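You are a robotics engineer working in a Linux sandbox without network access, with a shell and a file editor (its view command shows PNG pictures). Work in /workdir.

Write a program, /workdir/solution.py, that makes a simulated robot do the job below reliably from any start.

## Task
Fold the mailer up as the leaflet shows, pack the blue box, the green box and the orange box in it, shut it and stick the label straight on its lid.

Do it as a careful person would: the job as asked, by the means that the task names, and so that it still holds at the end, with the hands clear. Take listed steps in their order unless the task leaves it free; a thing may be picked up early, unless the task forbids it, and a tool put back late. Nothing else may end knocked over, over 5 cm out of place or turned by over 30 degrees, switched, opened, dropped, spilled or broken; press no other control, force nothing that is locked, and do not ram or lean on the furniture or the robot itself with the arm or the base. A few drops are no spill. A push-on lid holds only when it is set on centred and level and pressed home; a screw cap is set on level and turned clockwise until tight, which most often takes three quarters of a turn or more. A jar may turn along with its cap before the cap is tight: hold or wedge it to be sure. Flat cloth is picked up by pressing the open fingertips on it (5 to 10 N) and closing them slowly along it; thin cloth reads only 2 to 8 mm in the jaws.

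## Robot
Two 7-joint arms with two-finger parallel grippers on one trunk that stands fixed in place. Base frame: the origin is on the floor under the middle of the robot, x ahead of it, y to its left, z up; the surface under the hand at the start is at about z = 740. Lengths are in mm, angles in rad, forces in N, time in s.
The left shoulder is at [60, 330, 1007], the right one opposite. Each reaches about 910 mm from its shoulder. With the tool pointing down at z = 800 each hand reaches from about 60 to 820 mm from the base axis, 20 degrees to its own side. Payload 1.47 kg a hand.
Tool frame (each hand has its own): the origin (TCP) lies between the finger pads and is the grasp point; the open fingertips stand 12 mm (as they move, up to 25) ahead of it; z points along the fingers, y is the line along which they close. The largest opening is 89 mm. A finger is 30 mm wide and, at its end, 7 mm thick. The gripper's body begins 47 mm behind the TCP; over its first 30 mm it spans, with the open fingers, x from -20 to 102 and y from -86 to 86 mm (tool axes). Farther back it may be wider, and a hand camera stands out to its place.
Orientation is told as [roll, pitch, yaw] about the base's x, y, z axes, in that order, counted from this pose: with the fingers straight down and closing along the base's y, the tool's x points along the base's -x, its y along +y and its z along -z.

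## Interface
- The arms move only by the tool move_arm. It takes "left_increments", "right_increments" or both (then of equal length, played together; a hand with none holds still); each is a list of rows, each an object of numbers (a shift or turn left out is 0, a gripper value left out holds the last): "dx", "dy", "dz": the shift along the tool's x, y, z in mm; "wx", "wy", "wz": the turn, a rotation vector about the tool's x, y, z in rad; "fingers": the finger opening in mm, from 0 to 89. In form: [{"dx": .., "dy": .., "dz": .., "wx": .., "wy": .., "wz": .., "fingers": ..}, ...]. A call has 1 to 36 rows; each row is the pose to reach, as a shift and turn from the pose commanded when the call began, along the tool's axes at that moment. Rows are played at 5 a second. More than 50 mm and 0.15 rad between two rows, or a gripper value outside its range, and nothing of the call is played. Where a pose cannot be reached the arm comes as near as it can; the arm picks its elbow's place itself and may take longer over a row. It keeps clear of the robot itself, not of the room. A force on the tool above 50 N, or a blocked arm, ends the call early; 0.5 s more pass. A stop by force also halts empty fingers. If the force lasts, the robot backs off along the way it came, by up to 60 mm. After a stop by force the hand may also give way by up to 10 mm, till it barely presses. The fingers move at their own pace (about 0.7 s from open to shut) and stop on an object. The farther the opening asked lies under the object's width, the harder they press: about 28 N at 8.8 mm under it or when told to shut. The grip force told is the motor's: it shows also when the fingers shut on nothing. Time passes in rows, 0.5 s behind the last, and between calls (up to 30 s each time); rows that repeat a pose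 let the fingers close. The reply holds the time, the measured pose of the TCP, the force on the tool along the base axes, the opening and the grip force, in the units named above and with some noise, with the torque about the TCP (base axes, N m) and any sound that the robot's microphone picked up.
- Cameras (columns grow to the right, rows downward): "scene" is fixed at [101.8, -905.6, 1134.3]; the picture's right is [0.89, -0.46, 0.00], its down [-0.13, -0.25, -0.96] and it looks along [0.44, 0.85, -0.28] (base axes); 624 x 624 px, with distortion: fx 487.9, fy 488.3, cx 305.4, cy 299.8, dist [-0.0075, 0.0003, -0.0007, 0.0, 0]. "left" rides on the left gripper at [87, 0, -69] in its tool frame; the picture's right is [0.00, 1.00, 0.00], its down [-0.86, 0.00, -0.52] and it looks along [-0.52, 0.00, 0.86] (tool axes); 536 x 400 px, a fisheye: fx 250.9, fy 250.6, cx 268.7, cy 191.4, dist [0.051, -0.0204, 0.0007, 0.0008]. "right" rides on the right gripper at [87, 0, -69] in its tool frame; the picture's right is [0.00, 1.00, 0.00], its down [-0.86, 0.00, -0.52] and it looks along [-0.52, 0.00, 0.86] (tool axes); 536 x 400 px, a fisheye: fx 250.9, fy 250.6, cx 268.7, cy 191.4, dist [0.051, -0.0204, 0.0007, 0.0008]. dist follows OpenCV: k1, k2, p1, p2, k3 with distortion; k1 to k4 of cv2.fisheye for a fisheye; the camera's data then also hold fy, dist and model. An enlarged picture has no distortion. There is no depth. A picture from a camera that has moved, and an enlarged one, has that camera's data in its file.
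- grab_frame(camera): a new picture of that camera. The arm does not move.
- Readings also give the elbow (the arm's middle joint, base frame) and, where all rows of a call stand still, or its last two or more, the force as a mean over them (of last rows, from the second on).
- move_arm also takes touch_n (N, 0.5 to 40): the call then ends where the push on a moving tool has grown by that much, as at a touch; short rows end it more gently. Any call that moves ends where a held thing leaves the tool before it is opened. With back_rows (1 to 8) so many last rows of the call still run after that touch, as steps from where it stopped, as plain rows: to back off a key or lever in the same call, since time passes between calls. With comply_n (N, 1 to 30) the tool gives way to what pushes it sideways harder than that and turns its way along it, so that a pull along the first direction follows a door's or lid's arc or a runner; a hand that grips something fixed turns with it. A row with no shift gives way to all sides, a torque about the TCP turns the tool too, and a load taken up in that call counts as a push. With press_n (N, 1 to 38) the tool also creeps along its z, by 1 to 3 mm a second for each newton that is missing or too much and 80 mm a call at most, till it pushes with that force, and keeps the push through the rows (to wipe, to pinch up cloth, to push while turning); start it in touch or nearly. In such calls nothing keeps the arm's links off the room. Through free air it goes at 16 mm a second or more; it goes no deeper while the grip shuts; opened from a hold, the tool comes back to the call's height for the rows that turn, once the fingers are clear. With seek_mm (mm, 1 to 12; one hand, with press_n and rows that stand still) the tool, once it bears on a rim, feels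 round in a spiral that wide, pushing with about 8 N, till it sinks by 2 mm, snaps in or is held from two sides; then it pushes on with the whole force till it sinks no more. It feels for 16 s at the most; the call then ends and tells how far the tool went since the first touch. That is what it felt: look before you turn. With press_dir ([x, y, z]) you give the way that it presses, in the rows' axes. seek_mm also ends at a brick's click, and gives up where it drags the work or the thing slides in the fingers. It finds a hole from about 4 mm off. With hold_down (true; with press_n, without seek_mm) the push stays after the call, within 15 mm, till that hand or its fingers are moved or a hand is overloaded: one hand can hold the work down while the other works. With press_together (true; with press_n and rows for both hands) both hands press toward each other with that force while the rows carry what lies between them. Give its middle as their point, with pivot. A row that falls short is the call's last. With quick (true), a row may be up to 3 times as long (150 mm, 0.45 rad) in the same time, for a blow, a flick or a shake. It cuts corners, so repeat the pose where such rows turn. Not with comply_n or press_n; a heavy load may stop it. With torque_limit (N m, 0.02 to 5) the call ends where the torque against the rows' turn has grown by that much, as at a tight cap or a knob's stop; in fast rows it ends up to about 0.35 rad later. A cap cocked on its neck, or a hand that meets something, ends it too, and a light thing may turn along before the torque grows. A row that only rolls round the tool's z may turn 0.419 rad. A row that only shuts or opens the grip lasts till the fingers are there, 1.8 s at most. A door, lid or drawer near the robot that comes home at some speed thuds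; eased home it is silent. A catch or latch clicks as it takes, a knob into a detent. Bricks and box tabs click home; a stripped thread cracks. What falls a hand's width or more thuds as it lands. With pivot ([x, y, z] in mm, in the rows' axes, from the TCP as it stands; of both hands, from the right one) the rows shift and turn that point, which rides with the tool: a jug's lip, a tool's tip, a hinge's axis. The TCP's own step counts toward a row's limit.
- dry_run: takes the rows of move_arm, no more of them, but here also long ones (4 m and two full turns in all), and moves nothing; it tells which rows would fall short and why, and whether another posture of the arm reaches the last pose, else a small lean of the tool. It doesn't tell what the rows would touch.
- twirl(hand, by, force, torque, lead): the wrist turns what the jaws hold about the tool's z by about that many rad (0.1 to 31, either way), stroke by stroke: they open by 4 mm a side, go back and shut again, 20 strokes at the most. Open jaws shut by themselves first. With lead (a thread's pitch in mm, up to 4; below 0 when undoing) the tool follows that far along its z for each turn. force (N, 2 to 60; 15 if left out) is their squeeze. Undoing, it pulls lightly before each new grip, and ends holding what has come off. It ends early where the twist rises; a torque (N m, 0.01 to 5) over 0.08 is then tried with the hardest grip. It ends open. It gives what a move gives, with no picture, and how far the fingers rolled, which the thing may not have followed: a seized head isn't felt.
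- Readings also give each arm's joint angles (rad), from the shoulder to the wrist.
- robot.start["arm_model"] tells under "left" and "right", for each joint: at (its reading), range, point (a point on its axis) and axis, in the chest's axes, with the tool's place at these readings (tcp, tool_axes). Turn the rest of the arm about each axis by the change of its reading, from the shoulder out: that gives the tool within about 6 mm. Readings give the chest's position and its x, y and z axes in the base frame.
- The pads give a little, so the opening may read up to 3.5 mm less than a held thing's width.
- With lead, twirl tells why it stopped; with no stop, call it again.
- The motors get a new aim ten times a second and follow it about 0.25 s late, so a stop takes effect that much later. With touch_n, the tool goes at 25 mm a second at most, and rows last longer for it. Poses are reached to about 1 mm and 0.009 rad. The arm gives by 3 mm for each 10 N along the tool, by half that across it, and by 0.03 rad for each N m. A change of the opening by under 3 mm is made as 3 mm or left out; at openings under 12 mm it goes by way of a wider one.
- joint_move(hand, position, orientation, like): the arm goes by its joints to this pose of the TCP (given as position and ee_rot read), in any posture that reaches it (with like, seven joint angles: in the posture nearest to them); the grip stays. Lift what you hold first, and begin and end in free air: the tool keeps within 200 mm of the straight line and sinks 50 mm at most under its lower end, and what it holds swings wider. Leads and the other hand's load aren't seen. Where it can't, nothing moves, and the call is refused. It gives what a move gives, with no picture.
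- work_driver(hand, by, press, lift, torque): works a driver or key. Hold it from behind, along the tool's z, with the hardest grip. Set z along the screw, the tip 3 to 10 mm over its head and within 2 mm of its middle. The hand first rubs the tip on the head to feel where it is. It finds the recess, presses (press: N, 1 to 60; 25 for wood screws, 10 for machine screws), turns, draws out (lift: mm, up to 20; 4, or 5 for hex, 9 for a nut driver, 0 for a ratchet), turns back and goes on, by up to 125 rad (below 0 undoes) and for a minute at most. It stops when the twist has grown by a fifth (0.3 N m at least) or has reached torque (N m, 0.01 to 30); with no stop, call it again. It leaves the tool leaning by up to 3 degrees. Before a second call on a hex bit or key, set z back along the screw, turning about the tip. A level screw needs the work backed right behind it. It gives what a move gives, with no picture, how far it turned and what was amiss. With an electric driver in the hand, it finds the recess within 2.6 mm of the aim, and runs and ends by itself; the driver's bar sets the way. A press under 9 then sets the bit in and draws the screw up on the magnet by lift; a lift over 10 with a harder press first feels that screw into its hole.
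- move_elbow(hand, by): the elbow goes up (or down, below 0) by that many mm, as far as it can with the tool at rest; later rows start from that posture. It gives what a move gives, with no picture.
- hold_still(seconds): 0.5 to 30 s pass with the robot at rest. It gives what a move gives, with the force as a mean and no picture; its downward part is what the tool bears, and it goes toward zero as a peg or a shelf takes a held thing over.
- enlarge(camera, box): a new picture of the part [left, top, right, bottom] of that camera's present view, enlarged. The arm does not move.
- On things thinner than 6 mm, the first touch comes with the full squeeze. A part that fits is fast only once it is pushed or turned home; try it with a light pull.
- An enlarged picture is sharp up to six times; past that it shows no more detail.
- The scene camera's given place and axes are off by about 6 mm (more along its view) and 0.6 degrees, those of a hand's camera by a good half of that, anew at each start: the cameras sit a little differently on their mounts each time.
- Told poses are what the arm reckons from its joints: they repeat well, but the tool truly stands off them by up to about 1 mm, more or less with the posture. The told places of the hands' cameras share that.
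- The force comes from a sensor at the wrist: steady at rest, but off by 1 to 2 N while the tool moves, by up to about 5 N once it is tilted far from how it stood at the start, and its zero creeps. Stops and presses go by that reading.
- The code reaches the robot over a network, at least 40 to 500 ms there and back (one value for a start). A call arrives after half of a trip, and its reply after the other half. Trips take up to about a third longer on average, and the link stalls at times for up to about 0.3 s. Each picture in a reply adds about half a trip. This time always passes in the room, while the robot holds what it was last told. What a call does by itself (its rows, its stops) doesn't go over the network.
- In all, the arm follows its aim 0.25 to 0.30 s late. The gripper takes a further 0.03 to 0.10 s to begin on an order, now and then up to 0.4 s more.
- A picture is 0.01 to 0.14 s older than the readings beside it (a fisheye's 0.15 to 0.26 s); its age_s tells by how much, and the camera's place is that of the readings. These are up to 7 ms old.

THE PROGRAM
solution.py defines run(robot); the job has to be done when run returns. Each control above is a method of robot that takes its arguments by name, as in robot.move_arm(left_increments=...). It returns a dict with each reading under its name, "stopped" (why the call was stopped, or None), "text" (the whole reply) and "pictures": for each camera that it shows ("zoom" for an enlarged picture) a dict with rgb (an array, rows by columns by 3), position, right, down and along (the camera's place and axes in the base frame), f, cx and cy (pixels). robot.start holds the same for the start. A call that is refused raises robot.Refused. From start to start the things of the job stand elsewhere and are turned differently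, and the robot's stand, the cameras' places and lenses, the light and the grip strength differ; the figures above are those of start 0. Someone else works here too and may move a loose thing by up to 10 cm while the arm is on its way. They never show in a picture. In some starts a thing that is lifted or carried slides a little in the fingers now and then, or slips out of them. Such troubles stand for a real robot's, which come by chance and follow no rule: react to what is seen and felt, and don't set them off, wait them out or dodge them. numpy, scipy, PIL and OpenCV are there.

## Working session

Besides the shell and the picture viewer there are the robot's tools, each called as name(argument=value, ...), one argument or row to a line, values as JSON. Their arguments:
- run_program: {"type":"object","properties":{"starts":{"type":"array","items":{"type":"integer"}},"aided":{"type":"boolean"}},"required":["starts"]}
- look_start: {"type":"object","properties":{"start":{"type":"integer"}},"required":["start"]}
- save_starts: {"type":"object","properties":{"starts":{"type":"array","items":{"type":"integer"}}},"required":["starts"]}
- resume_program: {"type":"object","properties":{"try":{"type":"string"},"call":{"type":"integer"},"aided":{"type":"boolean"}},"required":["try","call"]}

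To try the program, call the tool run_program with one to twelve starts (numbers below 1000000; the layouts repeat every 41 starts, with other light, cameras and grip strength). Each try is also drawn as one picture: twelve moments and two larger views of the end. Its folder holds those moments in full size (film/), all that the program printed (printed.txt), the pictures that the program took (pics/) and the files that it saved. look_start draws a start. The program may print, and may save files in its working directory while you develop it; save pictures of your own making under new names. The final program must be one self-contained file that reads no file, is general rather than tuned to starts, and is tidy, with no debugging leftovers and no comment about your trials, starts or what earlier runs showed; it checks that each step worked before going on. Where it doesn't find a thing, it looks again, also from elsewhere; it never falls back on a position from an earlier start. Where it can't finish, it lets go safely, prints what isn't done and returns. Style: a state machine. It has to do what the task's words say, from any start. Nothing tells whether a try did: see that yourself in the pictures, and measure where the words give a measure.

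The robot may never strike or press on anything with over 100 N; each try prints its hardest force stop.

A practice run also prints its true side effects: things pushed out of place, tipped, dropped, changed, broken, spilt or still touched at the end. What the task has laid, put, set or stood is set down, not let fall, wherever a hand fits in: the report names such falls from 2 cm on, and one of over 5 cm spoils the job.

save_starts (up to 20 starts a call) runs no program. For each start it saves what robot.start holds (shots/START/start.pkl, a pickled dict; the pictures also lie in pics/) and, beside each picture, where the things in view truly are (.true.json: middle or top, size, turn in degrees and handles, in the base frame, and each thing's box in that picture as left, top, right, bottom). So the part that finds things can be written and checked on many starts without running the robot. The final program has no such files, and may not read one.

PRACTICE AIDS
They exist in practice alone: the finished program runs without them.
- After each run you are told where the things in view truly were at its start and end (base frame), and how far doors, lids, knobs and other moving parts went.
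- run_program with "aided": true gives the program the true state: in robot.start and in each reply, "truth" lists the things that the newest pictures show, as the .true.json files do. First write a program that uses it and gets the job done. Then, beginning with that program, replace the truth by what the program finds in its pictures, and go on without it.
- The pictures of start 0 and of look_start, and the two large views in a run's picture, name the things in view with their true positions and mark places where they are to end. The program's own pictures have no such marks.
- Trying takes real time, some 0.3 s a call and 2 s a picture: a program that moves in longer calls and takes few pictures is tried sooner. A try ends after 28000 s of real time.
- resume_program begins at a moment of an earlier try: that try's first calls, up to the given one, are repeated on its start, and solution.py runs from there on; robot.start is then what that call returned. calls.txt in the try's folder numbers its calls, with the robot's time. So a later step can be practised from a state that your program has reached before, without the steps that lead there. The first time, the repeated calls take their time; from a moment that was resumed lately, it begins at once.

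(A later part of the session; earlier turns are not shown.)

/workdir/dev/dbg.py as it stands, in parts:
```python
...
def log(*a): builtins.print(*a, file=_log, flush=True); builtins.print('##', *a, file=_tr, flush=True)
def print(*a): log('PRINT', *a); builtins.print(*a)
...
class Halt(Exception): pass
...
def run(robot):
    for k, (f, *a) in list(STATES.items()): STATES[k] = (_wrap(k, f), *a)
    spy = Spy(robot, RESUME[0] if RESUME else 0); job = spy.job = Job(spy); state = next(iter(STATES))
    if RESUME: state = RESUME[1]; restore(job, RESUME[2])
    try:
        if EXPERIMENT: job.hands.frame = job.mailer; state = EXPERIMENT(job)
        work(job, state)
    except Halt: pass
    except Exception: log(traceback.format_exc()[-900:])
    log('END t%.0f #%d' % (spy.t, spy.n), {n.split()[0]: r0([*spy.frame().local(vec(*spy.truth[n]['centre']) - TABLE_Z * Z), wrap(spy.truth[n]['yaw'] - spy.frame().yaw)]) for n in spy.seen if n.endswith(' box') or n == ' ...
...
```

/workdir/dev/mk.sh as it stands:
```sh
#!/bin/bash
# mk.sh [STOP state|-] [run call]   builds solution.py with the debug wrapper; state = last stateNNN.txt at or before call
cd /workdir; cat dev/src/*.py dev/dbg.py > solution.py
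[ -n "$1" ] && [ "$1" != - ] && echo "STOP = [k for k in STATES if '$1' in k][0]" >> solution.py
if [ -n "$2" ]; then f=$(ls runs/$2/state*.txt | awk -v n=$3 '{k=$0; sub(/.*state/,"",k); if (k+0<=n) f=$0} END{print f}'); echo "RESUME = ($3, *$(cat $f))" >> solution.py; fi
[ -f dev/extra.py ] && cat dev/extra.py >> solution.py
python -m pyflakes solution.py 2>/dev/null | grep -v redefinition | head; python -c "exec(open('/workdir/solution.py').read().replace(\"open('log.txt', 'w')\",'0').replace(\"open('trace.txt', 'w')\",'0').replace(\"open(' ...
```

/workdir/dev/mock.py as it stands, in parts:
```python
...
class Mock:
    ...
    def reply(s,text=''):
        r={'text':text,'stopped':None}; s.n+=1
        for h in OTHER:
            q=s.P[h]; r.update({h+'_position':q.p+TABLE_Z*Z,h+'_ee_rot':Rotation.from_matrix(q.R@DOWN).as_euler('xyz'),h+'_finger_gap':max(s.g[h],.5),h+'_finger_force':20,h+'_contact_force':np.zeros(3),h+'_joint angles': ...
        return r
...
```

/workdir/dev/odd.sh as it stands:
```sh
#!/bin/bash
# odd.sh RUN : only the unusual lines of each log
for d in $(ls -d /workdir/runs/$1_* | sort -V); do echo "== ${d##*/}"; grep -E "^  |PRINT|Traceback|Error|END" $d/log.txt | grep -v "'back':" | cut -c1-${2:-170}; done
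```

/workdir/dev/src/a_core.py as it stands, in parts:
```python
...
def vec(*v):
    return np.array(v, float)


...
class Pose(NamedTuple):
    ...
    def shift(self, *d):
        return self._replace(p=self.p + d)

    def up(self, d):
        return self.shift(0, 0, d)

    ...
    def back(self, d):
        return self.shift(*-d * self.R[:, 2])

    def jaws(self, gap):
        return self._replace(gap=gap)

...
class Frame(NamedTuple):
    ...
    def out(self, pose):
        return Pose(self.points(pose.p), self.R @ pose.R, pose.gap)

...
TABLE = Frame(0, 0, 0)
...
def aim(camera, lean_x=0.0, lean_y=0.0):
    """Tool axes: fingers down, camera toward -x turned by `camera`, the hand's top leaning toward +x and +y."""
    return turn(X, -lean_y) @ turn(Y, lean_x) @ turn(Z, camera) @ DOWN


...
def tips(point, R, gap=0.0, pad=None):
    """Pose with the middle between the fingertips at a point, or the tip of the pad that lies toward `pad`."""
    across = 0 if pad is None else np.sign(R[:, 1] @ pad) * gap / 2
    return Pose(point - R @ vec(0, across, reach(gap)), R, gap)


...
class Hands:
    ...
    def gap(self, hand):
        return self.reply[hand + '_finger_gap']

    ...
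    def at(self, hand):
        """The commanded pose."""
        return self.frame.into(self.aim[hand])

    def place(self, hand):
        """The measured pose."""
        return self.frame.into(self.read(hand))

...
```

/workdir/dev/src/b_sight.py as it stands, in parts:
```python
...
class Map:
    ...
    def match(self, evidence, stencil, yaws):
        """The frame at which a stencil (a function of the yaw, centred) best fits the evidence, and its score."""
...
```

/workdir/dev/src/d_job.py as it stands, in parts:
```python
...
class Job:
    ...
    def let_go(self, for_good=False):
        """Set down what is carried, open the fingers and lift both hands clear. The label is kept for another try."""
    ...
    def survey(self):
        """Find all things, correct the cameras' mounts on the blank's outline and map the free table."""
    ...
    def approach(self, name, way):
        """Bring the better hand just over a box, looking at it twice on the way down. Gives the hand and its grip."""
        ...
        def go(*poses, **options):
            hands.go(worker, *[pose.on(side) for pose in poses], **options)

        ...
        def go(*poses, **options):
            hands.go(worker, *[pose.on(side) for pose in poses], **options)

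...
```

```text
truly, at the start (base frame, mm): mailer middle [443.0, 128.0, 741.0], turned 156.0 degrees; blue box middle [439.0, 393.0, 748.0], turned -133.0 degrees; mailer inside top [441.0, 124.0, 743.0], turned 156.0 degrees; green box middle [344.0, 458.0, 748.0], turned 0.0 degrees; orange box middle [583.0, 417.0, 748.0], turned -172.0 degrees; label middle [487.0, -250.0, 800.0], turned -91.0 degrees; mailer left back ear middle [511.0, 4.0, 741.0], turned to 0.0 degrees (shut 90.0, open 0.0); mailer left lid wing middle [472.0, -73.0, 741.0], turned to 0.0 degrees (shut 90.0, open 0.0); mailer back wall middle [408.0, 48.0, 741.0], turned to -0.0 degrees (shut 90.0, open 0.0); mailer lid middle [373.0, -30.0, 741.0], turned to -0.0 degrees (shut 90.0, open 0.0); mailer left outer wall middle [561.0, 76.0, 741.0], turned to -0.0 degrees (shut 90.0, open 0.0); mailer tuck flap middle [340.0, -105.0, 741.0], turned to -0.0 degrees (shut 90.0, open 0.0); mailer left wall top middle [596.0, 60.0, 741.0], turned to -0.0 degrees (shut 90.0, open 0.0); mailer left inner wall middle [631.0, 45.0, 741.0], turned to -0.0 degrees (shut 90.0, open 0.0); mailer right lid wing middle [275.0, 14.0, 741.0], turned to 0.0 degrees (shut 90.0, open 0.0); mailer right back ear middle [305.0, 95.0, 741.0], turned to 0.0 degrees (shut 90.0, open 0.0)
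truly, at the end (base frame, mm): mailer middle [456.0, 29.0, 741.0], turned -91.0 degrees; label middle [460.0, -249.0, 892.0], turned -91.0 degrees; label feeder middle [536.0, -251.0, 775.0], turned -91.0 degrees; mailer right wall top middle [455.0, -61.0, 813.0], turned to 82.6 degrees (shut 90.0, open 0.0); mailer right outer wall middle [455.0, -64.0, 777.0], turned to 89.7 degrees (shut 90.0, open 0.0); mailer right inner wall middle [455.0, -57.0, 779.0], turned to 96.8 degrees (shut 90.0, open 0.0); mailer right lid wing middle [458.0, -50.0, 784.0], turned to 95.2 degrees (shut 90.0, open 0.0); mailer lid middle [457.0, 29.0, 810.0], turned to 91.5 degrees (shut 90.0, open 0.0); mailer front wall middle [404.0, 30.0, 777.0], turned to 89.3 degrees (shut 90.0, open 0.0); mailer back wall middle [507.0, 29.0, 777.0], turned to 91.1 degrees (shut 90.0, open 0.0); mailer leaflet middle [749.0, -313.0, 873.0], turned -88.0 degrees; mailer left lid wing middle [459.0, 110.0, 784.0], turned to 93.5 degrees (shut 90.0, open 0.0); mailer left wall top middle [457.0, 120.0, 813.0], turned to 90.0 degrees (shut 90.0, open 0.0); mailer left inner wall middle [457.0, 116.0, 778.0], turned to 89.4 degrees (shut 90.0, open 0.0); mailer left outer wall middle [457.0, 123.0, 777.0], turned to 89.6 degrees (shut 90.0, open 0.0)
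truly, parts that move: mailer left back ear turns from 90 (shut) to 0 (open) degrees: 0 at the start, 0 to 165.1 on the way, 89.5 at the end; mailer left lid wing turns from 90 (shut) to 0 (open) degrees: 0 at the start, 0 to 166.3 on the way, 93.5 at the end; mailer back wall turns from 90 (shut) to 0 (open) degrees: -0 at the start, -0.1 to 91.1 on the way, 91.1 at the end; mailer lid turns from 90 (shut) to 0 (open) degrees: -0 at the start, -4.6 to 91.5 on the way, 91.5 at the end; mailer left outer wall turns from 90 (shut) to 0 (open) degrees: -0 at the start, -0 to 90.3 on the way, 89.6 at the end; mailer tuck flap turns from 90 (shut) to 0 (open) degrees: -0 at the start, -35.4 to 115.9 on the way, 88.1 at the end; mailer left wall top turns from 90 (shut) to 0 (open) degrees: -0 at the start, -0 to 94.1 on the way, 90 at the end; mailer left inner wall turns from 90 (shut) to 0 (open) degrees: -0 at the start, -0 to 110.7 on the way, 89.4 at the end
Trying to make room: the blue box has slipped from the fingers.

start 17: the program ran to its end; ended at 1442 s after 669 calls; force stops 0; side effects: sp label is still touched; picture: runs/068_start17/film.png
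truly, at the start (base frame, mm): mailer middle [553.0, -28.0, 742.0], turned -140.0 degrees; blue box middle [373.0, 210.0, 748.0], turned 168.0 degrees; mailer inside top [556.0, -31.0, 743.0], turned -140.0 degrees; green box middle [367.0, -65.0, 748.0], turned -35.0 degrees; orange box middle [550.0, 198.0, 748.0], turned -41.0 degrees; label middle [445.0, -469.0, 800.0], turned -99.0 degrees; mailer front wall middle [497.0, 38.0, 742.0], turned to 0.0 degrees (shut 90.0, open 0.0); mailer left front ear middle [584.0, 110.0, 742.0], turned to -0.0 degrees (shut 90.0, open 0.0); mailer right front ear middle [412.0, -36.0, 742.0], turned to 0.0 degrees (shut 90.0, open 0.0); mailer right inner wall middle [397.0, -161.0, 742.0], turned to -0.0 degrees (shut 90.0, open 0.0); mailer right wall top middle [425.0, -137.0, 742.0], turned to -0.0 degrees (shut 90.0, open 0.0); mailer left outer wall middle [651.0, 56.0, 742.0], turned to 0.1 degrees (shut 90.0, open 0.0); mailer right outer wall middle [455.0, -111.0, 742.0], turned to 0.0 degrees (shut 90.0, open 0.0); mailer right back ear middle [523.0, -166.0, 742.0], turned to -0.0 degrees (shut 90.0, open 0.0); mailer left wall top middle [681.0, 81.0, 742.0], turned to -0.0 degrees (shut 90.0, open 0.0); mailer right lid wing middle [582.0, -228.0, 742.0], turned to -0.0 degrees (shut 90.0, open 0.0)
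truly, at the end (base frame, mm): mailer middle [457.0, 32.0, 741.0], turned -90.0 degrees; label middle [419.0, -465.0, 893.0], turned -99.0 degrees; label feeder middle [493.0, -477.0, 775.0], turned -99.0 degrees; mailer leaflet middle [804.0, -480.0, 873.0], turned -91.0 degrees; mailer right wall top middle [456.0, -59.0, 813.0], turned to 87.8 degrees (shut 90.0, open 0.0); mailer left wall top middle [458.0, 122.0, 813.0], turned to 88.1 degrees (shut 90.0, open 0.0); mailer right front ear middle [427.0, -58.0, 776.0], turned to 89.5 degrees (shut 90.0, open 0.0); mailer right outer wall middle [456.0, -62.0, 777.0], turned to 89.6 degrees (shut 90.0, open 0.0)
truly, parts that move: mailer front wall turns from 90 (shut) to 0 (open) degrees: 0 at the start, 0 to 140.1 on the way, 89.3 at the end; mailer left front ear turns from 90 (shut) to 0 (open) degrees: -0 at the start, -10.3 to 159.4 on the way, 89.5 at the end; mailer right front ear turns from 90 (shut) to 0 (open) degrees: 0 at the start, -10.3 to 161.5 on the way, 89.5 at the end; mailer right inner wall turns from 90 (shut) to 0 (open) degrees: -0 at the start, -0 to 110.1 on the way, 91.6 at the end; mailer right wall top turns from 90 (shut) to 0 (open) degrees: -0 at the start, -0 to 90.4 on the way, 87.8 at the end; mailer left outer wall turns from 90 (shut) to 0 (open) degrees: 0.1 at the start, 0 to 90.3 on the way, 89.6 at the end; mailer right outer wall turns from 90 (shut) to 0 (open) degrees: 0 at the start, 0 to 90.4 on the way, 89.6 at the end; mailer right back ear turns from 90 (shut) to 0 (open) degrees: -0 at the start, -0 to 165.9 on the way, 89.7 at the end
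Trying to pack the boxes: the blue box has slipped from the fingers.

start 18: the program ran to its end; ended at 1049 s after 546 calls; force stops 0; side effects: none; picture: runs/068_start18/film.png
truly, at the start (base frame, mm): mailer middle [584.0, 103.0, 741.0], turned -35.0 degrees; blue box middle [330.0, 299.0, 748.0], turned 40.0 degrees; mailer inside top [587.0, 106.0, 743.0], turned -35.0 degrees; green box middle [336.0, 450.0, 748.0], turned 2.0 degrees; orange box middle [502.0, 333.0, 748.0], turned -48.0 degrees; label middle [550.0, -299.0, 800.0], turned -101.0 degrees; mailer left lid wing middle [593.0, 305.0, 741.0], turned to 0.0 degrees (shut 90.0, open 0.0); mailer left back ear middle [541.0, 237.0, 741.0], turned to 0.0 degrees (shut 90.0, open 0.0); mailer left inner wall middle [415.0, 220.0, 741.0], turned to -0.0 degrees (shut 90.0, open 0.0); mailer left wall top middle [446.0, 198.0, 741.0], turned to -0.0 degrees (shut 90.0, open 0.0); mailer left outer wall middle [478.0, 176.0, 741.0], turned to -0.0 degrees (shut 90.0, open 0.0); mailer lid middle [683.0, 244.0, 741.0], turned to -0.0 degrees (shut 90.0, open 0.0); mailer tuck flap middle [729.0, 311.0, 741.0], turned to -0.0 degrees (shut 90.0, open 0.0); mailer back wall middle [634.0, 174.0, 741.0], turned to -0.0 degrees (shut 90.0, open 0.0); mailer left front ear middle [443.0, 97.0, 741.0], turned to -0.0 degrees (shut 90.0, open 0.0); mailer front wall middle [535.0, 32.0, 741.0], turned to 0.0 degrees (shut 90.0, open 0.0)
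truly, at the end (base frame, mm): mailer middle [458.0, 57.0, 741.0], turned -91.0 degrees; blue box middle [463.0, 160.0, 761.0], turned -1.0 degrees; mailer inside top [462.0, 57.0, 743.0], turned -91.0 degrees; green box middle [336.0, 450.0, 748.0], turned 2.0 degrees; orange box middle [558.0, 441.0, 748.0], turned 0.0 degrees; label middle [550.0, -299.0, 800.0], turned -101.0 degrees; mailer tuck flap middle [507.0, 56.0, 944.0], turned to 6.0 degrees (shut 90.0, open 0.0); mailer left lid wing middle [512.0, 164.0, 862.0], turned to 0.2 degrees (shut 90.0, open 0.0); mailer lid middle [511.0, 56.0, 862.0], turned to 0.4 degrees (shut 90.0, open 0.0); mailer left wall top middle [459.0, 147.0, 813.0], turned to 86.3 degrees (shut 90.0, open 0.0); mailer left inner wall middle [459.0, 143.0, 778.0], turned to 93.1 degrees (shut 90.0, open 0.0); mailer left outer wall middle [459.0, 150.0, 777.0], turned to 89.6 degrees (shut 90.0, open 0.0); mailer left front ear middle [430.0, 147.0, 776.0], turned to 89.4 degrees (shut 90.0, open 0.0); mailer left back ear middle [488.0, 147.0, 776.0], turned to 89.5 degrees (shut 90.0, open 0.0); mailer right lid wing middle [509.0, -52.0, 862.0], turned to 0.3 degrees (shut 90.0, open 0.0); mailer front wall middle [406.0, 58.0, 777.0], turned to 89.5 degrees (shut 90.0, open 0.0)
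truly, parts that move: mailer left lid wing turns from 90 (shut) to 0 (open) degrees: 0 at the start, 0 to 0.2 on the way, 0.2 at the end; mailer left back ear turns from 90 (shut) to 0 (open) degrees: 0 at the start, 0 to 166 on the way, 89.5 at the end; mailer left inner wall turns from 90 (shut) to 0 (open) degrees: -0 at the start, -0 to 110 on the way, 93.1 at the end; mailer left wall top turns from 90 (shut) to 0 (open) degrees: -0 at the start, -0 to 90.2 on the way, 86.3 at the end; mailer left outer wall turns from 90 (shut) to 0 (open) degrees: -0 at the start, -0 to 90.3 on the way, 89.6 at the end; mailer lid turns from 90 (shut) to 0 (open) degrees: -0 at the start, -0 to 5 on the way, 0.4 at the end; mailer tuck flap turns from 90 (shut) to 0 (open) degrees: -0 at the start, -35.9 to 116.7 on the way, 6 at the end; mailer back wall turns from 90 (shut) to 0 (open) degrees: -0 at the start, -0.1 to 89.5 on the way, 89.5 at the end
Trying to make room: the orange box has slipped from the fingers.
Trying to pack the boxes: the blue box has slipped from the fingers.
Trying to pack the boxes: the blue box has slipped from the fingers.
Trying to pack the boxes: the fingers have missed the blue box.
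Trying to pack the boxes: the fingers have missed the blue box.
Not done: pack the boxes, fold in the tuck flap, fold in the right wing, fold in the left wing, shut the lid, take the label, stick the label on, inspect the label.

start 19: the program ran to its end; ended at 1028 s after 508 calls; force stops 0; side effects: none; picture: runs/068_start19/film.png
truly, at the start (base frame, mm): mailer middle [478.0, -91.0, 741.0], turned 159.0 degrees; blue box middle [581.0, 259.0, 748.0], turned 145.0 degrees; mailer inside top [477.0, -95.0, 743.0], turned 159.0 degrees; green box middle [564.0, 88.0, 748.0], turned -131.0 degrees; orange box middle [467.0, 227.0, 748.0], turned 119.0 degrees; label middle [458.0, -471.0, 800.0], turned -103.0 degrees; mailer lid middle [417.0, -252.0, 741.0], turned to -0.0 degrees (shut 90.0, open 0.0); mailer back wall middle [447.0, -173.0, 741.0], turned to -0.0 degrees (shut 90.0, open 0.0); mailer right lid wing middle [317.0, -214.0, 741.0], turned to 0.0 degrees (shut 90.0, open 0.0); mailer tuck flap middle [389.0, -329.0, 741.0], turned to -0.0 degrees (shut 90.0, open 0.0); mailer right front ear middle [403.0, 29.0, 741.0], turned to -0.0 degrees (shut 90.0, open 0.0); mailer right back ear middle [343.0, -131.0, 741.0], turned to 0.0 degrees (shut 90.0, open 0.0); mailer left lid wing middle [519.0, -290.0, 741.0], turned to 0.0 degrees (shut 90.0, open 0.0); mailer left back ear middle [554.0, -211.0, 741.0], turned to 0.0 degrees (shut 90.0, open 0.0); mailer front wall middle [509.0, -10.0, 741.0], turned to 0.0 degrees (shut 90.0, open 0.0); mailer right outer wall middle [357.0, -46.0, 741.0], turned to -0.0 degrees (shut 90.0, open 0.0)
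truly, at the end (base frame, mm): mailer middle [457.0, -183.0, 741.0], turned -60.0 degrees; blue box middle [473.0, 293.0, 748.0], turned -47.0 degrees; mailer inside top [461.0, -181.0, 743.0], turned -60.0 degrees; green box middle [600.0, 370.0, 748.0], turned 0.0 degrees; orange box middle [718.0, 301.0, 748.0], turned 0.0 degrees; label middle [458.0, -471.0, 800.0], turned -103.0 degrees; mailer tuck flap middle [495.0, -162.0, 944.0], turned to 5.8 degrees (shut 90.0, open 0.0); mailer left lid wing middle [445.0, -65.0, 862.0], turned to 1.5 degrees (shut 90.0, open 0.0); mailer lid middle [500.0, -159.0, 862.0], turned to 1.5 degrees (shut 90.0, open 0.0); mailer left wall top middle [412.0, -105.0, 813.0], turned to 89.4 degrees (shut 90.0, open 0.0); mailer left inner wall middle [414.0, -109.0, 778.0], turned to 90.0 degrees (shut 90.0, open 0.0); mailer left outer wall middle [410.0, -103.0, 777.0], turned to 89.6 degrees (shut 90.0, open 0.0); mailer right lid wing middle [554.0, -252.0, 862.0], turned to 0.4 degrees (shut 90.0, open 0.0); mailer front wall middle [412.0, -210.0, 777.0], turned to 89.4 degrees (shut 90.0, open 0.0); mailer back wall middle [502.0, -158.0, 777.0], turned to 90.3 degrees (shut 90.0, open 0.0); mailer right wall top middle [502.0, -262.0, 813.0], turned to 82.6 degrees (shut 90.0, open 0.0)
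truly, parts that move: mailer lid turns from 90 (shut) to 0 (open) degrees: -0 at the start, -0 to 5 on the way, 1.5 at the end; mailer back wall turns from 90 (shut) to 0 (open) degrees: -0 at the start, -0.1 to 90.3 on the way, 90.3 at the end; mailer right lid wing turns from 90 (shut) to 0 (open) degrees: 0 at the start, 0 to 0.5 on the way, 0.4 at the end; mailer tuck flap turns from 90 (shut) to 0 (open) degrees: -0 at the start, -36.3 to 116.3 on the way, 5.8 at the end; mailer right front ear turns from 90 (shut) to 0 (open) degrees: -0 at the start, -7.3 to 161.3 on the way, 89.5 at the end; mailer right back ear turns from 90 (shut) to 0 (open) degrees: 0 at the start, 0 to 166.9 on the way, 89.5 at the end; mailer left lid wing turns from 90 (shut) to 0 (open) degrees: 0 at the start, 0 to 2 on the way, 1.5 at the end; mailer left back ear turns from 90 (shut) to 0 (open) degrees: 0 at the start, 0 to 166 on the way, 89.5 at the end
Trying to pack the boxes: the blue box has slipped from the fingers.
Trying to pack the boxes: the blue box has met the rim.
Trying to pack the boxes: the arm cannot reach.
Trying to pack the boxes: the arm cannot reach.
Not done: pack the boxes, fold in the tuck flap, fold in the right wing, fold in the left wing, shut the lid, take the label, stick the label on, inspect the label.

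start 20: the program ran to its end; ended at 1351 s after 605 calls; force stops 0; side effects: sp label is still touched; picture: runs/068_start20/film.png
truly, at the start (base frame, mm): mailer middle [485.0, 66.0, 741.0], turned -113.0 degrees; blue box middle [685.0, 205.0, 748.0], turned -44.0 degrees; mailer inside top [489.0, 64.0, 743.0], turned -113.0 degrees; green box middle [508.0, 374.0, 748.0], turned 47.0 degrees; orange box middle [739.0, 397.0, 748.0], turned 32.0 degrees; label middle [606.0, -277.0, 800.0], turned -129.0 degrees; mailer right wall top middle [418.0, -88.0, 741.0], turned to -0.0 degrees (shut 90.0, open 0.0); mailer right outer wall middle [434.0, -53.0, 741.0], turned to -0.0 degrees (shut 90.0, open 0.0); mailer right inner wall middle [403.0, -123.0, 741.0], turned to -0.0 degrees (shut 90.0, open 0.0); mailer right back ear middle [519.0, -72.0, 741.0], turned to 0.0 degrees (shut 90.0, open 0.0); mailer right front ear middle [362.0, -4.0, 741.0], turned to -0.0 degrees (shut 90.0, open 0.0); mailer right lid wing middle [600.0, -102.0, 741.0], turned to 0.0 degrees (shut 90.0, open 0.0); mailer back wall middle [565.0, 31.0, 741.0], turned to -0.0 degrees (shut 90.0, open 0.0); mailer front wall middle [405.0, 100.0, 741.0], turned to 0.0 degrees (shut 90.0, open 0.0); mailer lid middle [643.0, -3.0, 741.0], turned to -0.0 degrees (shut 90.0, open 0.0); mailer left front ear middle [451.0, 203.0, 741.0], turned to -0.0 degrees (shut 90.0, open 0.0)
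truly, at the end (base frame, mm): mailer middle [462.0, 27.0, 741.0], turned -89.0 degrees; label middle [585.0, -260.0, 893.0], turned -129.0 degrees; label feeder middle [644.0, -308.0, 775.0], turned -129.0 degrees; mailer right wall top middle [463.0, -63.0, 812.0], turned to 90.6 degrees (shut 90.0, open 0.0); mailer right outer wall middle [463.0, -66.0, 777.0], turned to 89.6 degrees (shut 90.0, open 0.0); mailer right inner wall middle [463.0, -59.0, 778.0], turned to 88.9 degrees (shut 90.0, open 0.0); mailer right lid wing middle [465.0, -53.0, 784.0], turned to 93.3 degrees (shut 90.0, open 0.0); mailer right front ear middle [434.0, -63.0, 776.0], turned to 89.5 degrees (shut 90.0, open 0.0); mailer lid middle [463.0, 27.0, 810.0], turned to 91.5 degrees (shut 90.0, open 0.0); mailer back wall middle [513.0, 28.0, 777.0], turned to 91.1 degrees (shut 90.0, open 0.0); mailer tuck flap middle [413.0, 27.0, 776.0], turned to 88.1 degrees (shut 90.0, open 0.0); mailer front wall middle [410.0, 27.0, 777.0], turned to 89.3 degrees (shut 90.0, open 0.0); mailer left lid wing middle [464.0, 107.0, 784.0], turned to 94.5 degrees (shut 90.0, open 0.0); mailer left wall top middle [461.0, 118.0, 813.0], turned to 87.9 degrees (shut 90.0, open 0.0); mailer left inner wall middle [461.0, 114.0, 778.0], turned to 91.5 degrees (shut 90.0, open 0.0); mailer leaflet middle [930.0, -256.0, 873.0], turned -89.0 degrees
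truly, parts that move: mailer right wall top turns from 90 (shut) to 0 (open) degrees: -0 at the start, -0 to 92.6 on the way, 90.6 at the end; mailer right outer wall turns from 90 (shut) to 0 (open) degrees: -0 at the start, -0 to 90.4 on the way, 89.6 at the end; mailer right inner wall turns from 90 (shut) to 0 (open) degrees: -0 at the start, -0 to 110.4 on the way, 88.9 at the end; mailer right back ear turns from 90 (shut) to 0 (open) degrees: 0 at the start, 0 to 166.9 on the way, 90 at the end; mailer right front ear turns from 90 (shut) to 0 (open) degrees: -0 at the start, -9.3 to 159.7 on the way, 89.5 at the end; mailer right lid wing turns from 90 (shut) to 0 (open) degrees: 0 at the start, 0 to 164.1 on the way, 93.3 at the end; mailer back wall turns from 90 (shut) to 0 (open) degrees: -0 at the start, -0.4 to 91.1 on the way, 91.1 at the end; mailer front wall turns from 90 (shut) to 0 (open) degrees: 0 at the start, 0 to 139.6 on the way, 89.3 at the end

start 22: the program ran to its end; ended at 1296 s after 634 calls; force stops 0; side effects: sp label is still touched; picture: runs/068_start22/film.png
truly, at the start (base frame, mm): mailer middle [447.0, -53.0, 741.0], turned -114.0 degrees; blue box middle [395.0, 209.0, 748.0], turned -130.0 degrees; mailer inside top [450.0, -55.0, 743.0], turned -114.0 degrees; green box middle [512.0, 352.0, 748.0], turned 13.0 degrees; orange box middle [539.0, 251.0, 748.0], turned 131.0 degrees; label middle [486.0, -436.0, 800.0], turned -90.0 degrees; mailer left front ear middle [415.0, 85.0, 741.0], turned to -0.0 degrees (shut 90.0, open 0.0); mailer right outer wall middle [393.0, -171.0, 741.0], turned to -0.0 degrees (shut 90.0, open 0.0); mailer right front ear middle [322.0, -121.0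, 741.0], turned to -0.0 degrees (shut 90.0, open 0.0); mailer right wall top middle [377.0, -206.0, 741.0], turned to -0.0 degrees (shut 90.0, open 0.0); mailer left inner wall middle [532.0, 134.0, 741.0], turned to -0.0 degrees (shut 90.0, open 0.0); mailer left wall top middle [516.0, 99.0, 741.0], turned to -0.0 degrees (shut 90.0, open 0.0); mailer right inner wall middle [361.0, -241.0, 741.0], turned to -0.0 degrees (shut 90.0, open 0.0); mailer left outer wall middle [500.0, 64.0, 741.0], turned to -0.0 degrees (shut 90.0, open 0.0); mailer right back ear middle [478.0, -191.0, 741.0], turned to 0.0 degrees (shut 90.0, open 0.0); mailer front wall middle [368.0, -17.0, 741.0], turned to 0.0 degrees (shut 90.0, open 0.0)
truly, at the end (base frame, mm): label middle [458.0, -437.0, 892.0], turned -89.0 degrees; label feeder middle [534.0, -436.0, 775.0], turned -90.0 degrees; mailer right wall top middle [457.0, -58.0, 813.0], turned to 81.6 degrees (shut 90.0, open 0.0); mailer right outer wall middle [457.0, -62.0, 777.0], turned to 89.7 degrees (shut 90.0, open 0.0); mailer right inner wall middle [457.0, -55.0, 779.0], turned to 97.7 degrees (shut 90.0, open 0.0); mailer leaflet middle [840.0, -368.0, 873.0], turned -104.0 degrees; mailer left wall top middle [458.0, 122.0, 813.0], turned to 88.1 degrees (shut 90.0, open 0.0)
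truly, parts that move: mailer left front ear turns from 90 (shut) to 0 (open) degrees: -0 at the start, -7.7 to 156.3 on the way, 89.5 at the end; mailer right outer wall turns from 90 (shut) to 0 (open) degrees: -0 at the start, -0 to 90.4 on the way, 89.7 at the end; mailer right front ear turns from 90 (shut) to 0 (open) degrees: -0 at the start, -7.7 to 161.3 on the way, 89.5 at the end; mailer right wall top turns from 90 (shut) to 0 (open) degrees: -0 at the start, -0 to 84.6 on the way, 81.6 at the end; mailer left inner wall turns from 90 (shut) to 0 (open) degrees: -0 at the start, -0 to 109.3 on the way, 91.3 at the end; mailer left wall top turns from 90 (shut) to 0 (open) degrees: -0 at the start, -0 to 91.6 on the way, 88.1 at the end; mailer right inner wall turns from 90 (shut) to 0 (open) degrees: -0 at the start, -0 to 110.6 on the way, 97.7 at the end; mailer left outer wall turns from 90 (shut) to 0 (open) degrees: -0 at the start, -0 to 90.3 on the way, 89.6 at the end
```

```bash
cd /workdir; tail -8 runs/068_start4/log.txt | cut -c1-200; dev/odd.sh 068 150 | grep -v "heard: click\|File\|^    \|Traceback\|Error" | cut -c1-150
```

```text
    boxes={k: (L(f), e.tolist()) for k, (f, e) in job.boxes.items()}, hold=job.label_hold and [job.label_hold[0], [L(job.label_hold[1].p), job.label_hold[1].R.tolist()], float(job.label_hold[2])],
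                                                                                                                   ~^^^^^^^^^^^^^^^^^^^^^
  File "solution.py", line 1839, in <lambda>
    L = lambda f: f and [float(v) for v in f]
                  ^^^^^^^^^^^^^^^^^^^^^^^^^^^
ValueError: The truth value of an array with more than one element is ambiguous. Use a.any() or a.all()

END t1289 #644 {'blue': [46, 2, 11, 90], 'green': [-46, 1, 11, 90], 'orange': [-1, 3, 11, -90], 'label': [306, -39, 152, -32]}
== 068_start4
PRINT Trying to make room: the green box has slipped from the fingers.
END t1289 #644 {'blue': [46, 2, 11, 90], 'green': [-46, 1, 11, 90], 'orange': [-1, 3, 11, -90], 'label': [306, -39, 152, -32]}
== 068_start11
  look #137 True 0.77 137 [3.1, -4.3, 0.8]  
END t1394 #640 {'blue': [48, 4, 11, 91], 'green': [-49, 4, 11, -92], 'orange': [-2, 3, 11, 90], 'label': [418, -70, 153, -2]}
== 068_start12
END t1387 #640 {'blue': [44, 0, 11, -91], 'green': [-45, 1, 11, -91], 'orange': [0, 2, 11, 91], 'label': [373, -8, 153, 28]}
== 068_start13
  box #31 green True [-4.0, -0.9, -0.0] cam z307
  REFUSED #166 joint_move it found no way there; nothing moved
PRINT Trying to pack the boxes: the blue box has slipped from the fingers.
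  box #443 blue False False cam z186
  box #448 blue True [-1.3, -3.7, -0.1] cam z367
PRINT Trying to pack the boxes: the fingers have missed the blue box.
PRINT Trying to pack the boxes: the fingers have missed the blue box.
PRINT Trying to pack the boxes: the fingers have missed the blue box.
PRINT Not done: pack the boxes, fold in the tuck flap, fold in the right wing, fold in the left wing, shut the lid, take the label, stick the label on
END t1044 #512 {'blue': [-116, 3, 8, -90], 'green': [-323, 130, 8, 90], 'orange': [-254, 129, 8, 90], 'label': [395, -7, 60, -27]}
== 068_start14
END t1376 #630 {'blue': [47, 2, 11, -87], 'green': [-48, 0, 11, 90], 'orange': [-2, 1, 11, 91], 'label': [476, -93, 153, 1]}
== 068_start15
  box #38 green True [-4.0, -0.9, -0.3] cam z121
  NOTE #60 move_arm carry:1356 ['left hand out of reach, approached as far as the arm can: row 20 (row 20: joint 1, 3, 7 at its end (1 is at the shoul
  NOTE #61 move_arm carry:1356 ['left hand out of reach, approached as far as the arm can: row 1 (row 1: joint 1, 3, 7 at its end (1 is at the shoulde
  NOTE #62 move_arm carry:1356 ['left hand out of reach, approached as far as the arm can: row 1 (row 1: joint 1, 3, 7 at its end (1 is at the shoulde
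PRINT Trying to make room: the arm cannot reach.
  box #71 orange False False cam z185
  REFUSED #181 joint_move it found no way there; nothing moved
PRINT Trying to pack the boxes: the blue box has slipped from the fingers.
  box #463 blue False False cam z185
  box #473 blue False False cam z186
  box #481 blue False False cam z185
  box #489 blue False False cam z186
  box #497 blue False False cam z184
PRINT Trying to pack the boxes: the blue box does not stay in view.
  box #518 blue False False cam z184
  box #526 blue False False cam z186
  box #534 blue False False cam z185
  box #542 blue False False cam z185
  box #550 blue False False cam z184
PRINT Trying to pack the boxes: the blue box does not stay in view.
  box #572 blue False False cam z185
  box #580 blue False False cam z184
  box #588 blue False False cam z184
  box #596 blue False False cam z184
  box #605 blue False False cam z185
PRINT Trying to pack the boxes: the blue box does not stay in view.
PRINT Not done: pack the boxes, fold in the tuck flap, fold in the right wing, fold in the left wing, shut the lid, take the label, stick the label on
END t1376 #614 {'blue': [-328, 97, 16, 156], 'green': [-271, 138, 8, -90], 'orange': [-271, 250, 8, 90], 'label': [282, 81, 60, -18]}
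== 068_start16
PRINT Trying to make room: the blue box has slipped from the fingers.
  REFUSED #428 joint_move it found no way there; nothing moved
END t1416 #659 {'blue': [50, 2, 11, 92], 'green': [-49, 1, 11, -90], 'orange': [-2, 2, 11, 89], 'label': [278, 9, 152, 0]}
== 068_start17
  box #56 blue False False cam z121
  REFUSED #225 joint_move it found no way there; nothing moved
PRINT Trying to pack the boxes: the blue box has slipped from the fingers.
END t1442 #668 {'blue': [51, 1, 11, 90], 'green': [-52, 2, 11, -91], 'orange': [-1, 3, 11, 90], 'label': [497, -38, 153, -9]}
== 068_start18
PRINT Trying to make room: the orange box has slipped from the fingers.
  look #126 True 0.78 139 [2.1, -3.1, 1.2]  
PRINT Trying to pack the boxes: the blue box has slipped from the fingers.
  box #450 blue False False cam z185
PRINT Trying to pack the boxes: the blue box has slipped from the fingers.
  box #488 blue False False cam z185
  box #492 blue False False cam z367
  box #496 blue False False cam z368
  box #500 blue False False cam z368
PRINT Trying to pack the boxes: the fingers have missed the blue box.
PRINT Trying to pack the boxes: the fingers have missed the blue box.
PRINT Not done: pack the boxes, fold in the tuck flap, fold in the right wing, fold in the left wing, shut the lid, take the label, stick the label on
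END t1049 #546 {'blue': [-103, 3, 21, 90], 'green': [-391, -129, 8, 93], 'orange': [-386, 93, 8, 91], 'label': [354, 98, 60, -10]}
== 068_start19
PRINT Trying to pack the boxes: the blue box has slipped from the fingers.
  box #458 blue False False cam z184
PRINT Trying to pack the boxes: the blue box has met the rim.
  NOTE #491 move_arm look:1128 ['left hand out of reach, approached as far as the arm can: row 3 (row 3: the arm is stretched; short by 13.0 mm and 0.
  NOTE #492 move_arm look:1128 ['left hand out of reach, approached as far as the arm can: row 1 (row 1: the arm is stretched; short by 25.0 mm and 0.
PRINT Trying to pack the boxes: the arm cannot reach.
  NOTE #502 move_arm look:1128 ['left hand out of reach, approached as far as the arm can: row 3 (row 3: the arm is stretched; short by 14.0 mm and 0.
  NOTE #503 move_arm look:1128 ['left hand out of reach, approached as far as the arm can: row 1 (row 1: the arm is stretched; short by 26.0 mm and 0.
PRINT Trying to pack the boxes: the arm cannot reach.
PRINT Not done: pack the boxes, fold in the tuck flap, fold in the right wing, fold in the left wing, shut the lid, take the label, stick the label on
END t1028 #508 {'blue': [-404, 252, 8, 13], 'green': [-407, 400, 8, 60], 'orange': [-289, 468, 8, 60], 'label': [250, -143, 60, -43]}
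== 068_start20
END t1351 #605 {'blue': [51, 1, 11, -89], 'green': [-51, 2, 11, 90], 'orange': [0, 1, 11, 89], 'label': [289, 118, 153, -40]}
== 068_start22
  look #590 True 0.74 246 [1.4, 3.2, 0.2]  
END t1296 #634 {'blue': [50, 4, 11, -89], 'green': [-53, 3, 11, 91], 'orange': [-2, 3, 11, 90], 'label': [469, 8, 152, 2]}
```

```bash
cd /workdir && for s in 13 15 17 18 19; do echo == $s; grep -B6 "slipped" runs/068_start$s/trace.txt | grep "carry" | sed 's/ r\*\? p.*g8[89]\.[0-9]\/0//' | cut -c1-130; done | head -60; echo; grep -h "carry:" runs/066_start0/trace.txt | sed -n 4,12p | cut -c1-90
```

```text
== 13
#420 t888 m carry:1351 l* p[-271.7, 235.5, 31.4] F[-1, 0, 1] g58.0/0
#421 t890 m carry:1351 l* p[-271.5, 235.6, 31.8] F[0, 0, 1] g41.5/9
#422 t891 m carry:1356 l* p[-271.5, 234.9, 60.9] F[0, 0, 0] g41.5/10
#423 t899 m carry:1356 l* p[-134.5, -2.8, 131.0] F[0, 0, 0] g37.9/0 stopped in row 36 (left hand): the held thing left the tool; t
#424 t902 m carry:1356 l* p[36.8, -2.8, 131.2] F[-1, 1, 1] g37.9/0
== 15
#440 t1029 m carry:1351 l* p[-385.7, 153.5, 31.9] F[0, 0, 0] g58.3/0
#441 t1032 m carry:1351 l* p[-385.6, 153.3, 32.2] F[0, 0, 2] g41.6/11
#442 t1033 m carry:1356 l* p[-385.6, 152.6, 61.0] F[0, 0, -1] g41.6/10
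#443 t1036 m carry:1356 l* p[-313.5, 79.2, 94.1] F[0, 0, 0] g38.1/0 stopped in row 9 (left hand): the held thing left the tool; th
#444 t1041 m carry:1356 l* p[37.0, -3.3, 131.0] F[0, 0, -1] g38.1/0
== 17
#437 t934 m carry:1350 l* p[-352.6, 135.9, 55.8] F[0, 1, 0] g57.5/0
#438 t936 m carry:1351 l* p[-353.1, 135.9, 30.6] F[0, 1, 0] g57.5/0
#439 t938 m carry:1351 l* p[-352.9, 135.9, 31.1] F[0, 1, 0] g41.6/10
#440 t939 m carry:1356 l* p[-353.1, 135.4, 60.4] F[0, 1, 0] g42.0/0
== 18
#38 t71 m carry:1351 l* p[501.7, 334.7, 30.2] F[0, 0, 0] g54.0/0
#39 t72 m carry:1351 l* p[501.0, 335.1, 30.4] F[0, 0, 0] g37.6/10
#40 t73 m carry:1356 l* p[501.0, 335.4, 59.8] F[0, 0, 0] g37.6/11
#41 t76 m carry:1356 l* p[548.3, 425.9, 60.2] F[0, 0, 0] g34.4/0 stopped in row 8 (left hand): the held thing left the tool; the c
#42 t77 m carry:1356 l* p[555.5, 440.2, 60.7] F[0, 0, 0] g34.4/0
#427 t849 m carry:1351 l* p[-439.1, 203.3, 31.6] F[0, 0, 0] g57.6/0
#428 t850 m carry:1351 l* p[-439.1, 203.3, 31.3] F[0, 0, 0] g41.6/10
#429 t851 m carry:1356 l* p[-439.1, 202.7, 61.1] F[0, 1, 0] g41.6/11
#430 t856 m carry:1356 l* p[-308.0, 71.2, 106.2] F[-1, 0, 0] g38.4/0 stopped in row 21 (left hand): the held thing left the tool; 
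#431 t861 m carry:1356 l* p[36.8, -3.4, 131.0] F[0, 0, 0] g38.4/0
#465 t920 m carry:1351 l* p[-312.4, 96.2, 30.9] F[0, 0, 0] g58.0/0
#466 t922 m carry:1351 l* p[-312.4, 96.2, 31.0] F[0, 0, 0] g41.6/10
#467 t923 m carry:1356 l* p[-312.9, 96.4, 60.4] F[-1, 0, 0] g41.6/11
#468 t928 m carry:1356 l* p[-79.9, -2.9, 131.1] F[0, 0, 0] g38.4/0 stopped in row 21 (left hand): the held thing left the tool; th
#469 t930 m carry:1356 l* p[37.4, -2.9, 131.0] F[0, 0, 0] g38.4/0
== 19
#435 t892 m carry:1351 l* p[-271.4, 145.2, 31.4] F[0, 0, 0] g57.8/0
#436 t893 m carry:1351 l* p[-271.2, 145.1, 31.4] F[0, 0, 0] g41.4/10
#437 t894 m carry:1356 l* p[-271.2, 145.1, 61.6] F[0, 0, -1] g41.4/10
#438 t900 m carry:1356 l* p[-239.7, 19.1, 121.0] F[1, 1, 0] g38.4/0 stopped in row 28 (left hand): the held thing left the tool; t
#439 t905 m carry:1356 l* p[36.5, -3.4, 131.4] F[1, 0, -1] g38.4/0

#37 t79 m carry:1306 l* p[633.8, 287.0, 30.8] F[0, 0, 0] g53.9/0 r p[340.4, -449.3, 339.9]
#38 t80 m carry:1307 l* p[633.7, 286.7, 31.1] F[0, -1, 0] g37.6/9 r p[340.4, -449.3, 339.9
#39 t81 m carry:1312 l* p[632.9, 286.0, 60.6] F[0, 0, 0] g37.6/9 r p[340.5, -449.3, 339.9]
#40 t85 m carry:1312 l* p[595.4, 319.9, 60.5] F[0, 0, 0] g37.6/9 r p[340.5, -449.2, 339.9]
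#41 t86 m carry:1316 l* p[595.4, 319.8, 52.2] F[0, 0, 0] g37.6/9 r p[340.4, -449.3, 339.9]
#42 t89 m carry:1317 l* p[595.8, 319.1, 30.8] F[0, 0, 0] g37.6/9 r p[340.4, -449.3, 339.9]
#43 t91 m carry:1319 l* p[596.3, 320.1, 30.9] F[0, 0, 0] g45.1/0 r p[340.4, -449.3, 339.9]
#44 t92 m carry:1320 l* p[586.9, 319.8, 130.1] F[0, 0, 0] g45.1/0 r p[340.5, -449.3, 339.9
#45 t94 m carry:1294 l* p[588.0, 320.7, 319.9] F[0, 0, 0] g45.1/0 r p[340.5, -449.2, 340.0
```

```bash
cd /workdir && cat > dev/slips.py <<'E'
import re,glob,sys
for d in sorted(sum([glob.glob('/workdir/runs/%s_start*'%r) for r in sys.argv[1:]],[]),key=lambda d:(d.split('/')[-1][:3],int(d.split('start')[1]))):
    L=[l for l in open(d+'/trace.txt')]; out=[]; cur=None
    for l in L:
        m=re.match(r'#(\d+) t(\d+) \w (\w+):(\d+) l(\*?) p\[(.*?)\] F\[.*?\] g([\d.]+)/(\d+) r(\*?) p\[(.*?)\] F\[.*?\] g([\d.]+)/(\d+)',l)
        if not m: continue
        if m[3]=='carry':
            p,g,f=(m[6],m[7],m[8]) if m[5] else (m[10],m[11],m[12]); z=float(p.split(',')[2]); f=int(f); g=float(g); t=int(m[2])
            if cur is None and f>=5: cur=dict(z0=z,g=g,t0=t,f=f); last=z
            elif cur and f>=5: last=z; cur['t1']=t
            elif cur:
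                out.append('%s%d:%s'%('bgo'[0 if cur['g']>40.6 else 1 if cur['g']>38.6 else 2],t-cur['t0'],'SLIP' if 'left the tool' in l or z>58 else '%+.0f'%(last-cur['z0']))); cur=None
    print(d.split('/')[-1],' '.join(out))
E
python dev/slips.py 066 067 068; grep -h "left the tool" runs/068_start13/trace.txt | grep carry | cut -c100-400
```

```text
066_start0 o11:-0 g12:+0 b12:+0 b17:+8 g17:+7 o16:+16
066_start1 g9:+0 b13:+0 o13:+0
066_start2 o13:+0 b14:+0 g13:+0 b13:+7 g11:+8 o10:+16
066_start3 b13:+0 o12:+0 g12:-1 b10:+12 g11:+8 o11:+7
066_start5 g15:-0 b15:+0 b14:+7 g19:+7 o12:+16
066_start6 b12:+0 g11:-0 o11:+3 b10:+8 g12:+7 o11:+14
066_start7 b11:+0 g11:+0 o11:+0 b12:+8 g11:+8 o10:+14
066_start8 o13:+0 g14:-0 b13:-0 b12:+8 g11:+7 o10:+15
066_start9 o10:+0 g10:-0 b13:+0
066_start10 o10:-0 b13:+0 b12:+12 g15:+13 o10:+7
066_start21 b13:+0 g12:+0 o3:SLIP o11:+0 b17:+7 g16:+8 o11:+15
066_start24 g12:-0 o11:+0 b14:+0 b12:+8 g11:+7 o12:+6
067_start0 o11:-0 g14:-0 b13:+0
067_start3 b13:-0 o13:-0 g2:SLIP g13:+0
067_start12 o11:+0 g15:+0 b14:-0
067_start21 b14:-0 g13:+0 o13:+0
068_start4 o9:+0 g7:SLIP g8:+0 b12:+0 b19:+8 g19:+8 o18:+16
068_start11 g14:+0 b12:+4 o13:+0 b20:+8 g21:+8 o19:+14
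068_start12 o11:+0 g14:+0 b14:-0 b15:+7 g15:+8 o14:+15
068_start13 o12:-0 g13:+0 b14:+4 b9:SLIP
068_start14 o12:-0 g14:+1 b14:+0 b16:+8 g15:+7 o14:+15
068_start15 g12:-0 o52:+30 o16:-0 b4:SLIP
068_start16 o14:-0 b13:+0 g15:+0 b15:+8 g16:+7 o14:+14
068_start17 o10:+0 b15:+0 g14:+0 b1:SLIP b14:+8 g16:+7 o14:+6
068_start18 o4:SLIP o8:+0 b13:+0 b6:SLIP b6:SLIP o37:SLIP
068_start19 b9:+0 g12:+0 o12:-0 b7:SLIP
068_start20 b10:-0 g14:+0 b21:+8 g21:+7 o15:+5
068_start22 o10:+0 g14:+0 b13:+0 b19:+12 g19:+9 o19:+6
-1, 0] g88.3/0 stopped in row 36 (left hand): the held thing left the tool; the commanded pose is now the measured one
```

```bash
cd /workdir && sed -i 's/\[L(job.label_hold\[1\].p), job.label_hold\[1\].R.tolist()\]/[job.label_hold[1].p.tolist(), job.label_hold[1].R.tolist()]/' dev/dbg.py && cat > dev/extra.py <<'E'
def trial(job, name, under, depth):
    global box_grip
    box_grip = lambda e: tips(vec(0, 0, e[2] - depth), aim(0, -12), e[1]).jaws(e[1] - under)
    H = job.hands; H.frame = TABLE
    hand, grip = job.approach(name, lambda g: [g, g.up(30)])
    w = job.boxes[name][1][1]
    H.go(hand, *[grip.up(25).jaws(w + 16)] * 2); H.go(hand, grip.jaws(w + 16), step=5, touch_n=6); H.grip(hand, max(grip.gap, 0))
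    f = H.reply[hand + '_finger_force']; g = H.gap(hand); t0 = job.robot.t; z0 = H.place(hand).p[2]
    H.go(hand, grip.up(30), step=25); out = 'ok'
    for k in range(4):
        H.go(hand, grip.shift(30, 0, 40), grip.shift(-30, 0, 60), grip.shift(30, 0, 50), grip.shift(-30, 0, 40), grip.up(30), step=25)
        if H.gap(hand) < g - 1.5: out = 'SLIP@%.0f' % (job.robot.t - t0); break
    if out == 'ok':
        v = H.reply[hand + '_contact_force'][2]; H.go(hand, grip.up(-4), step=3, touch_n=2.5); out = 'dz%+.0f' % (H.place(hand).p[2] - z0)
    H.grip(hand, w + 12); H.go(hand, H.at(hand).back(40))
    log('trial', name, under, depth, 'g%.1f/%.0f' % (g, f), out)
def EXPERIMENT(job):
    job.survey()
    for i in range(9):
        for under, depth in ((4, 9), (7, 12)):
            try: trial(job, 'blue', under, depth)
            except Trouble as e: log('trouble', e); job.let_go()
    try: trial(job, 'orange', 38, 11)
    except Trouble as e: log('trouble', e)
    job.let_go(); raise Halt()
E
sed -i 's/if EXPERIMENT: job.hands.frame = job.mailer;/if EXPERIMENT: job.hands.frame = job.mailer or TABLE;/' dev/dbg.py; dev/mk.sh -
```

```text
(no output)
```

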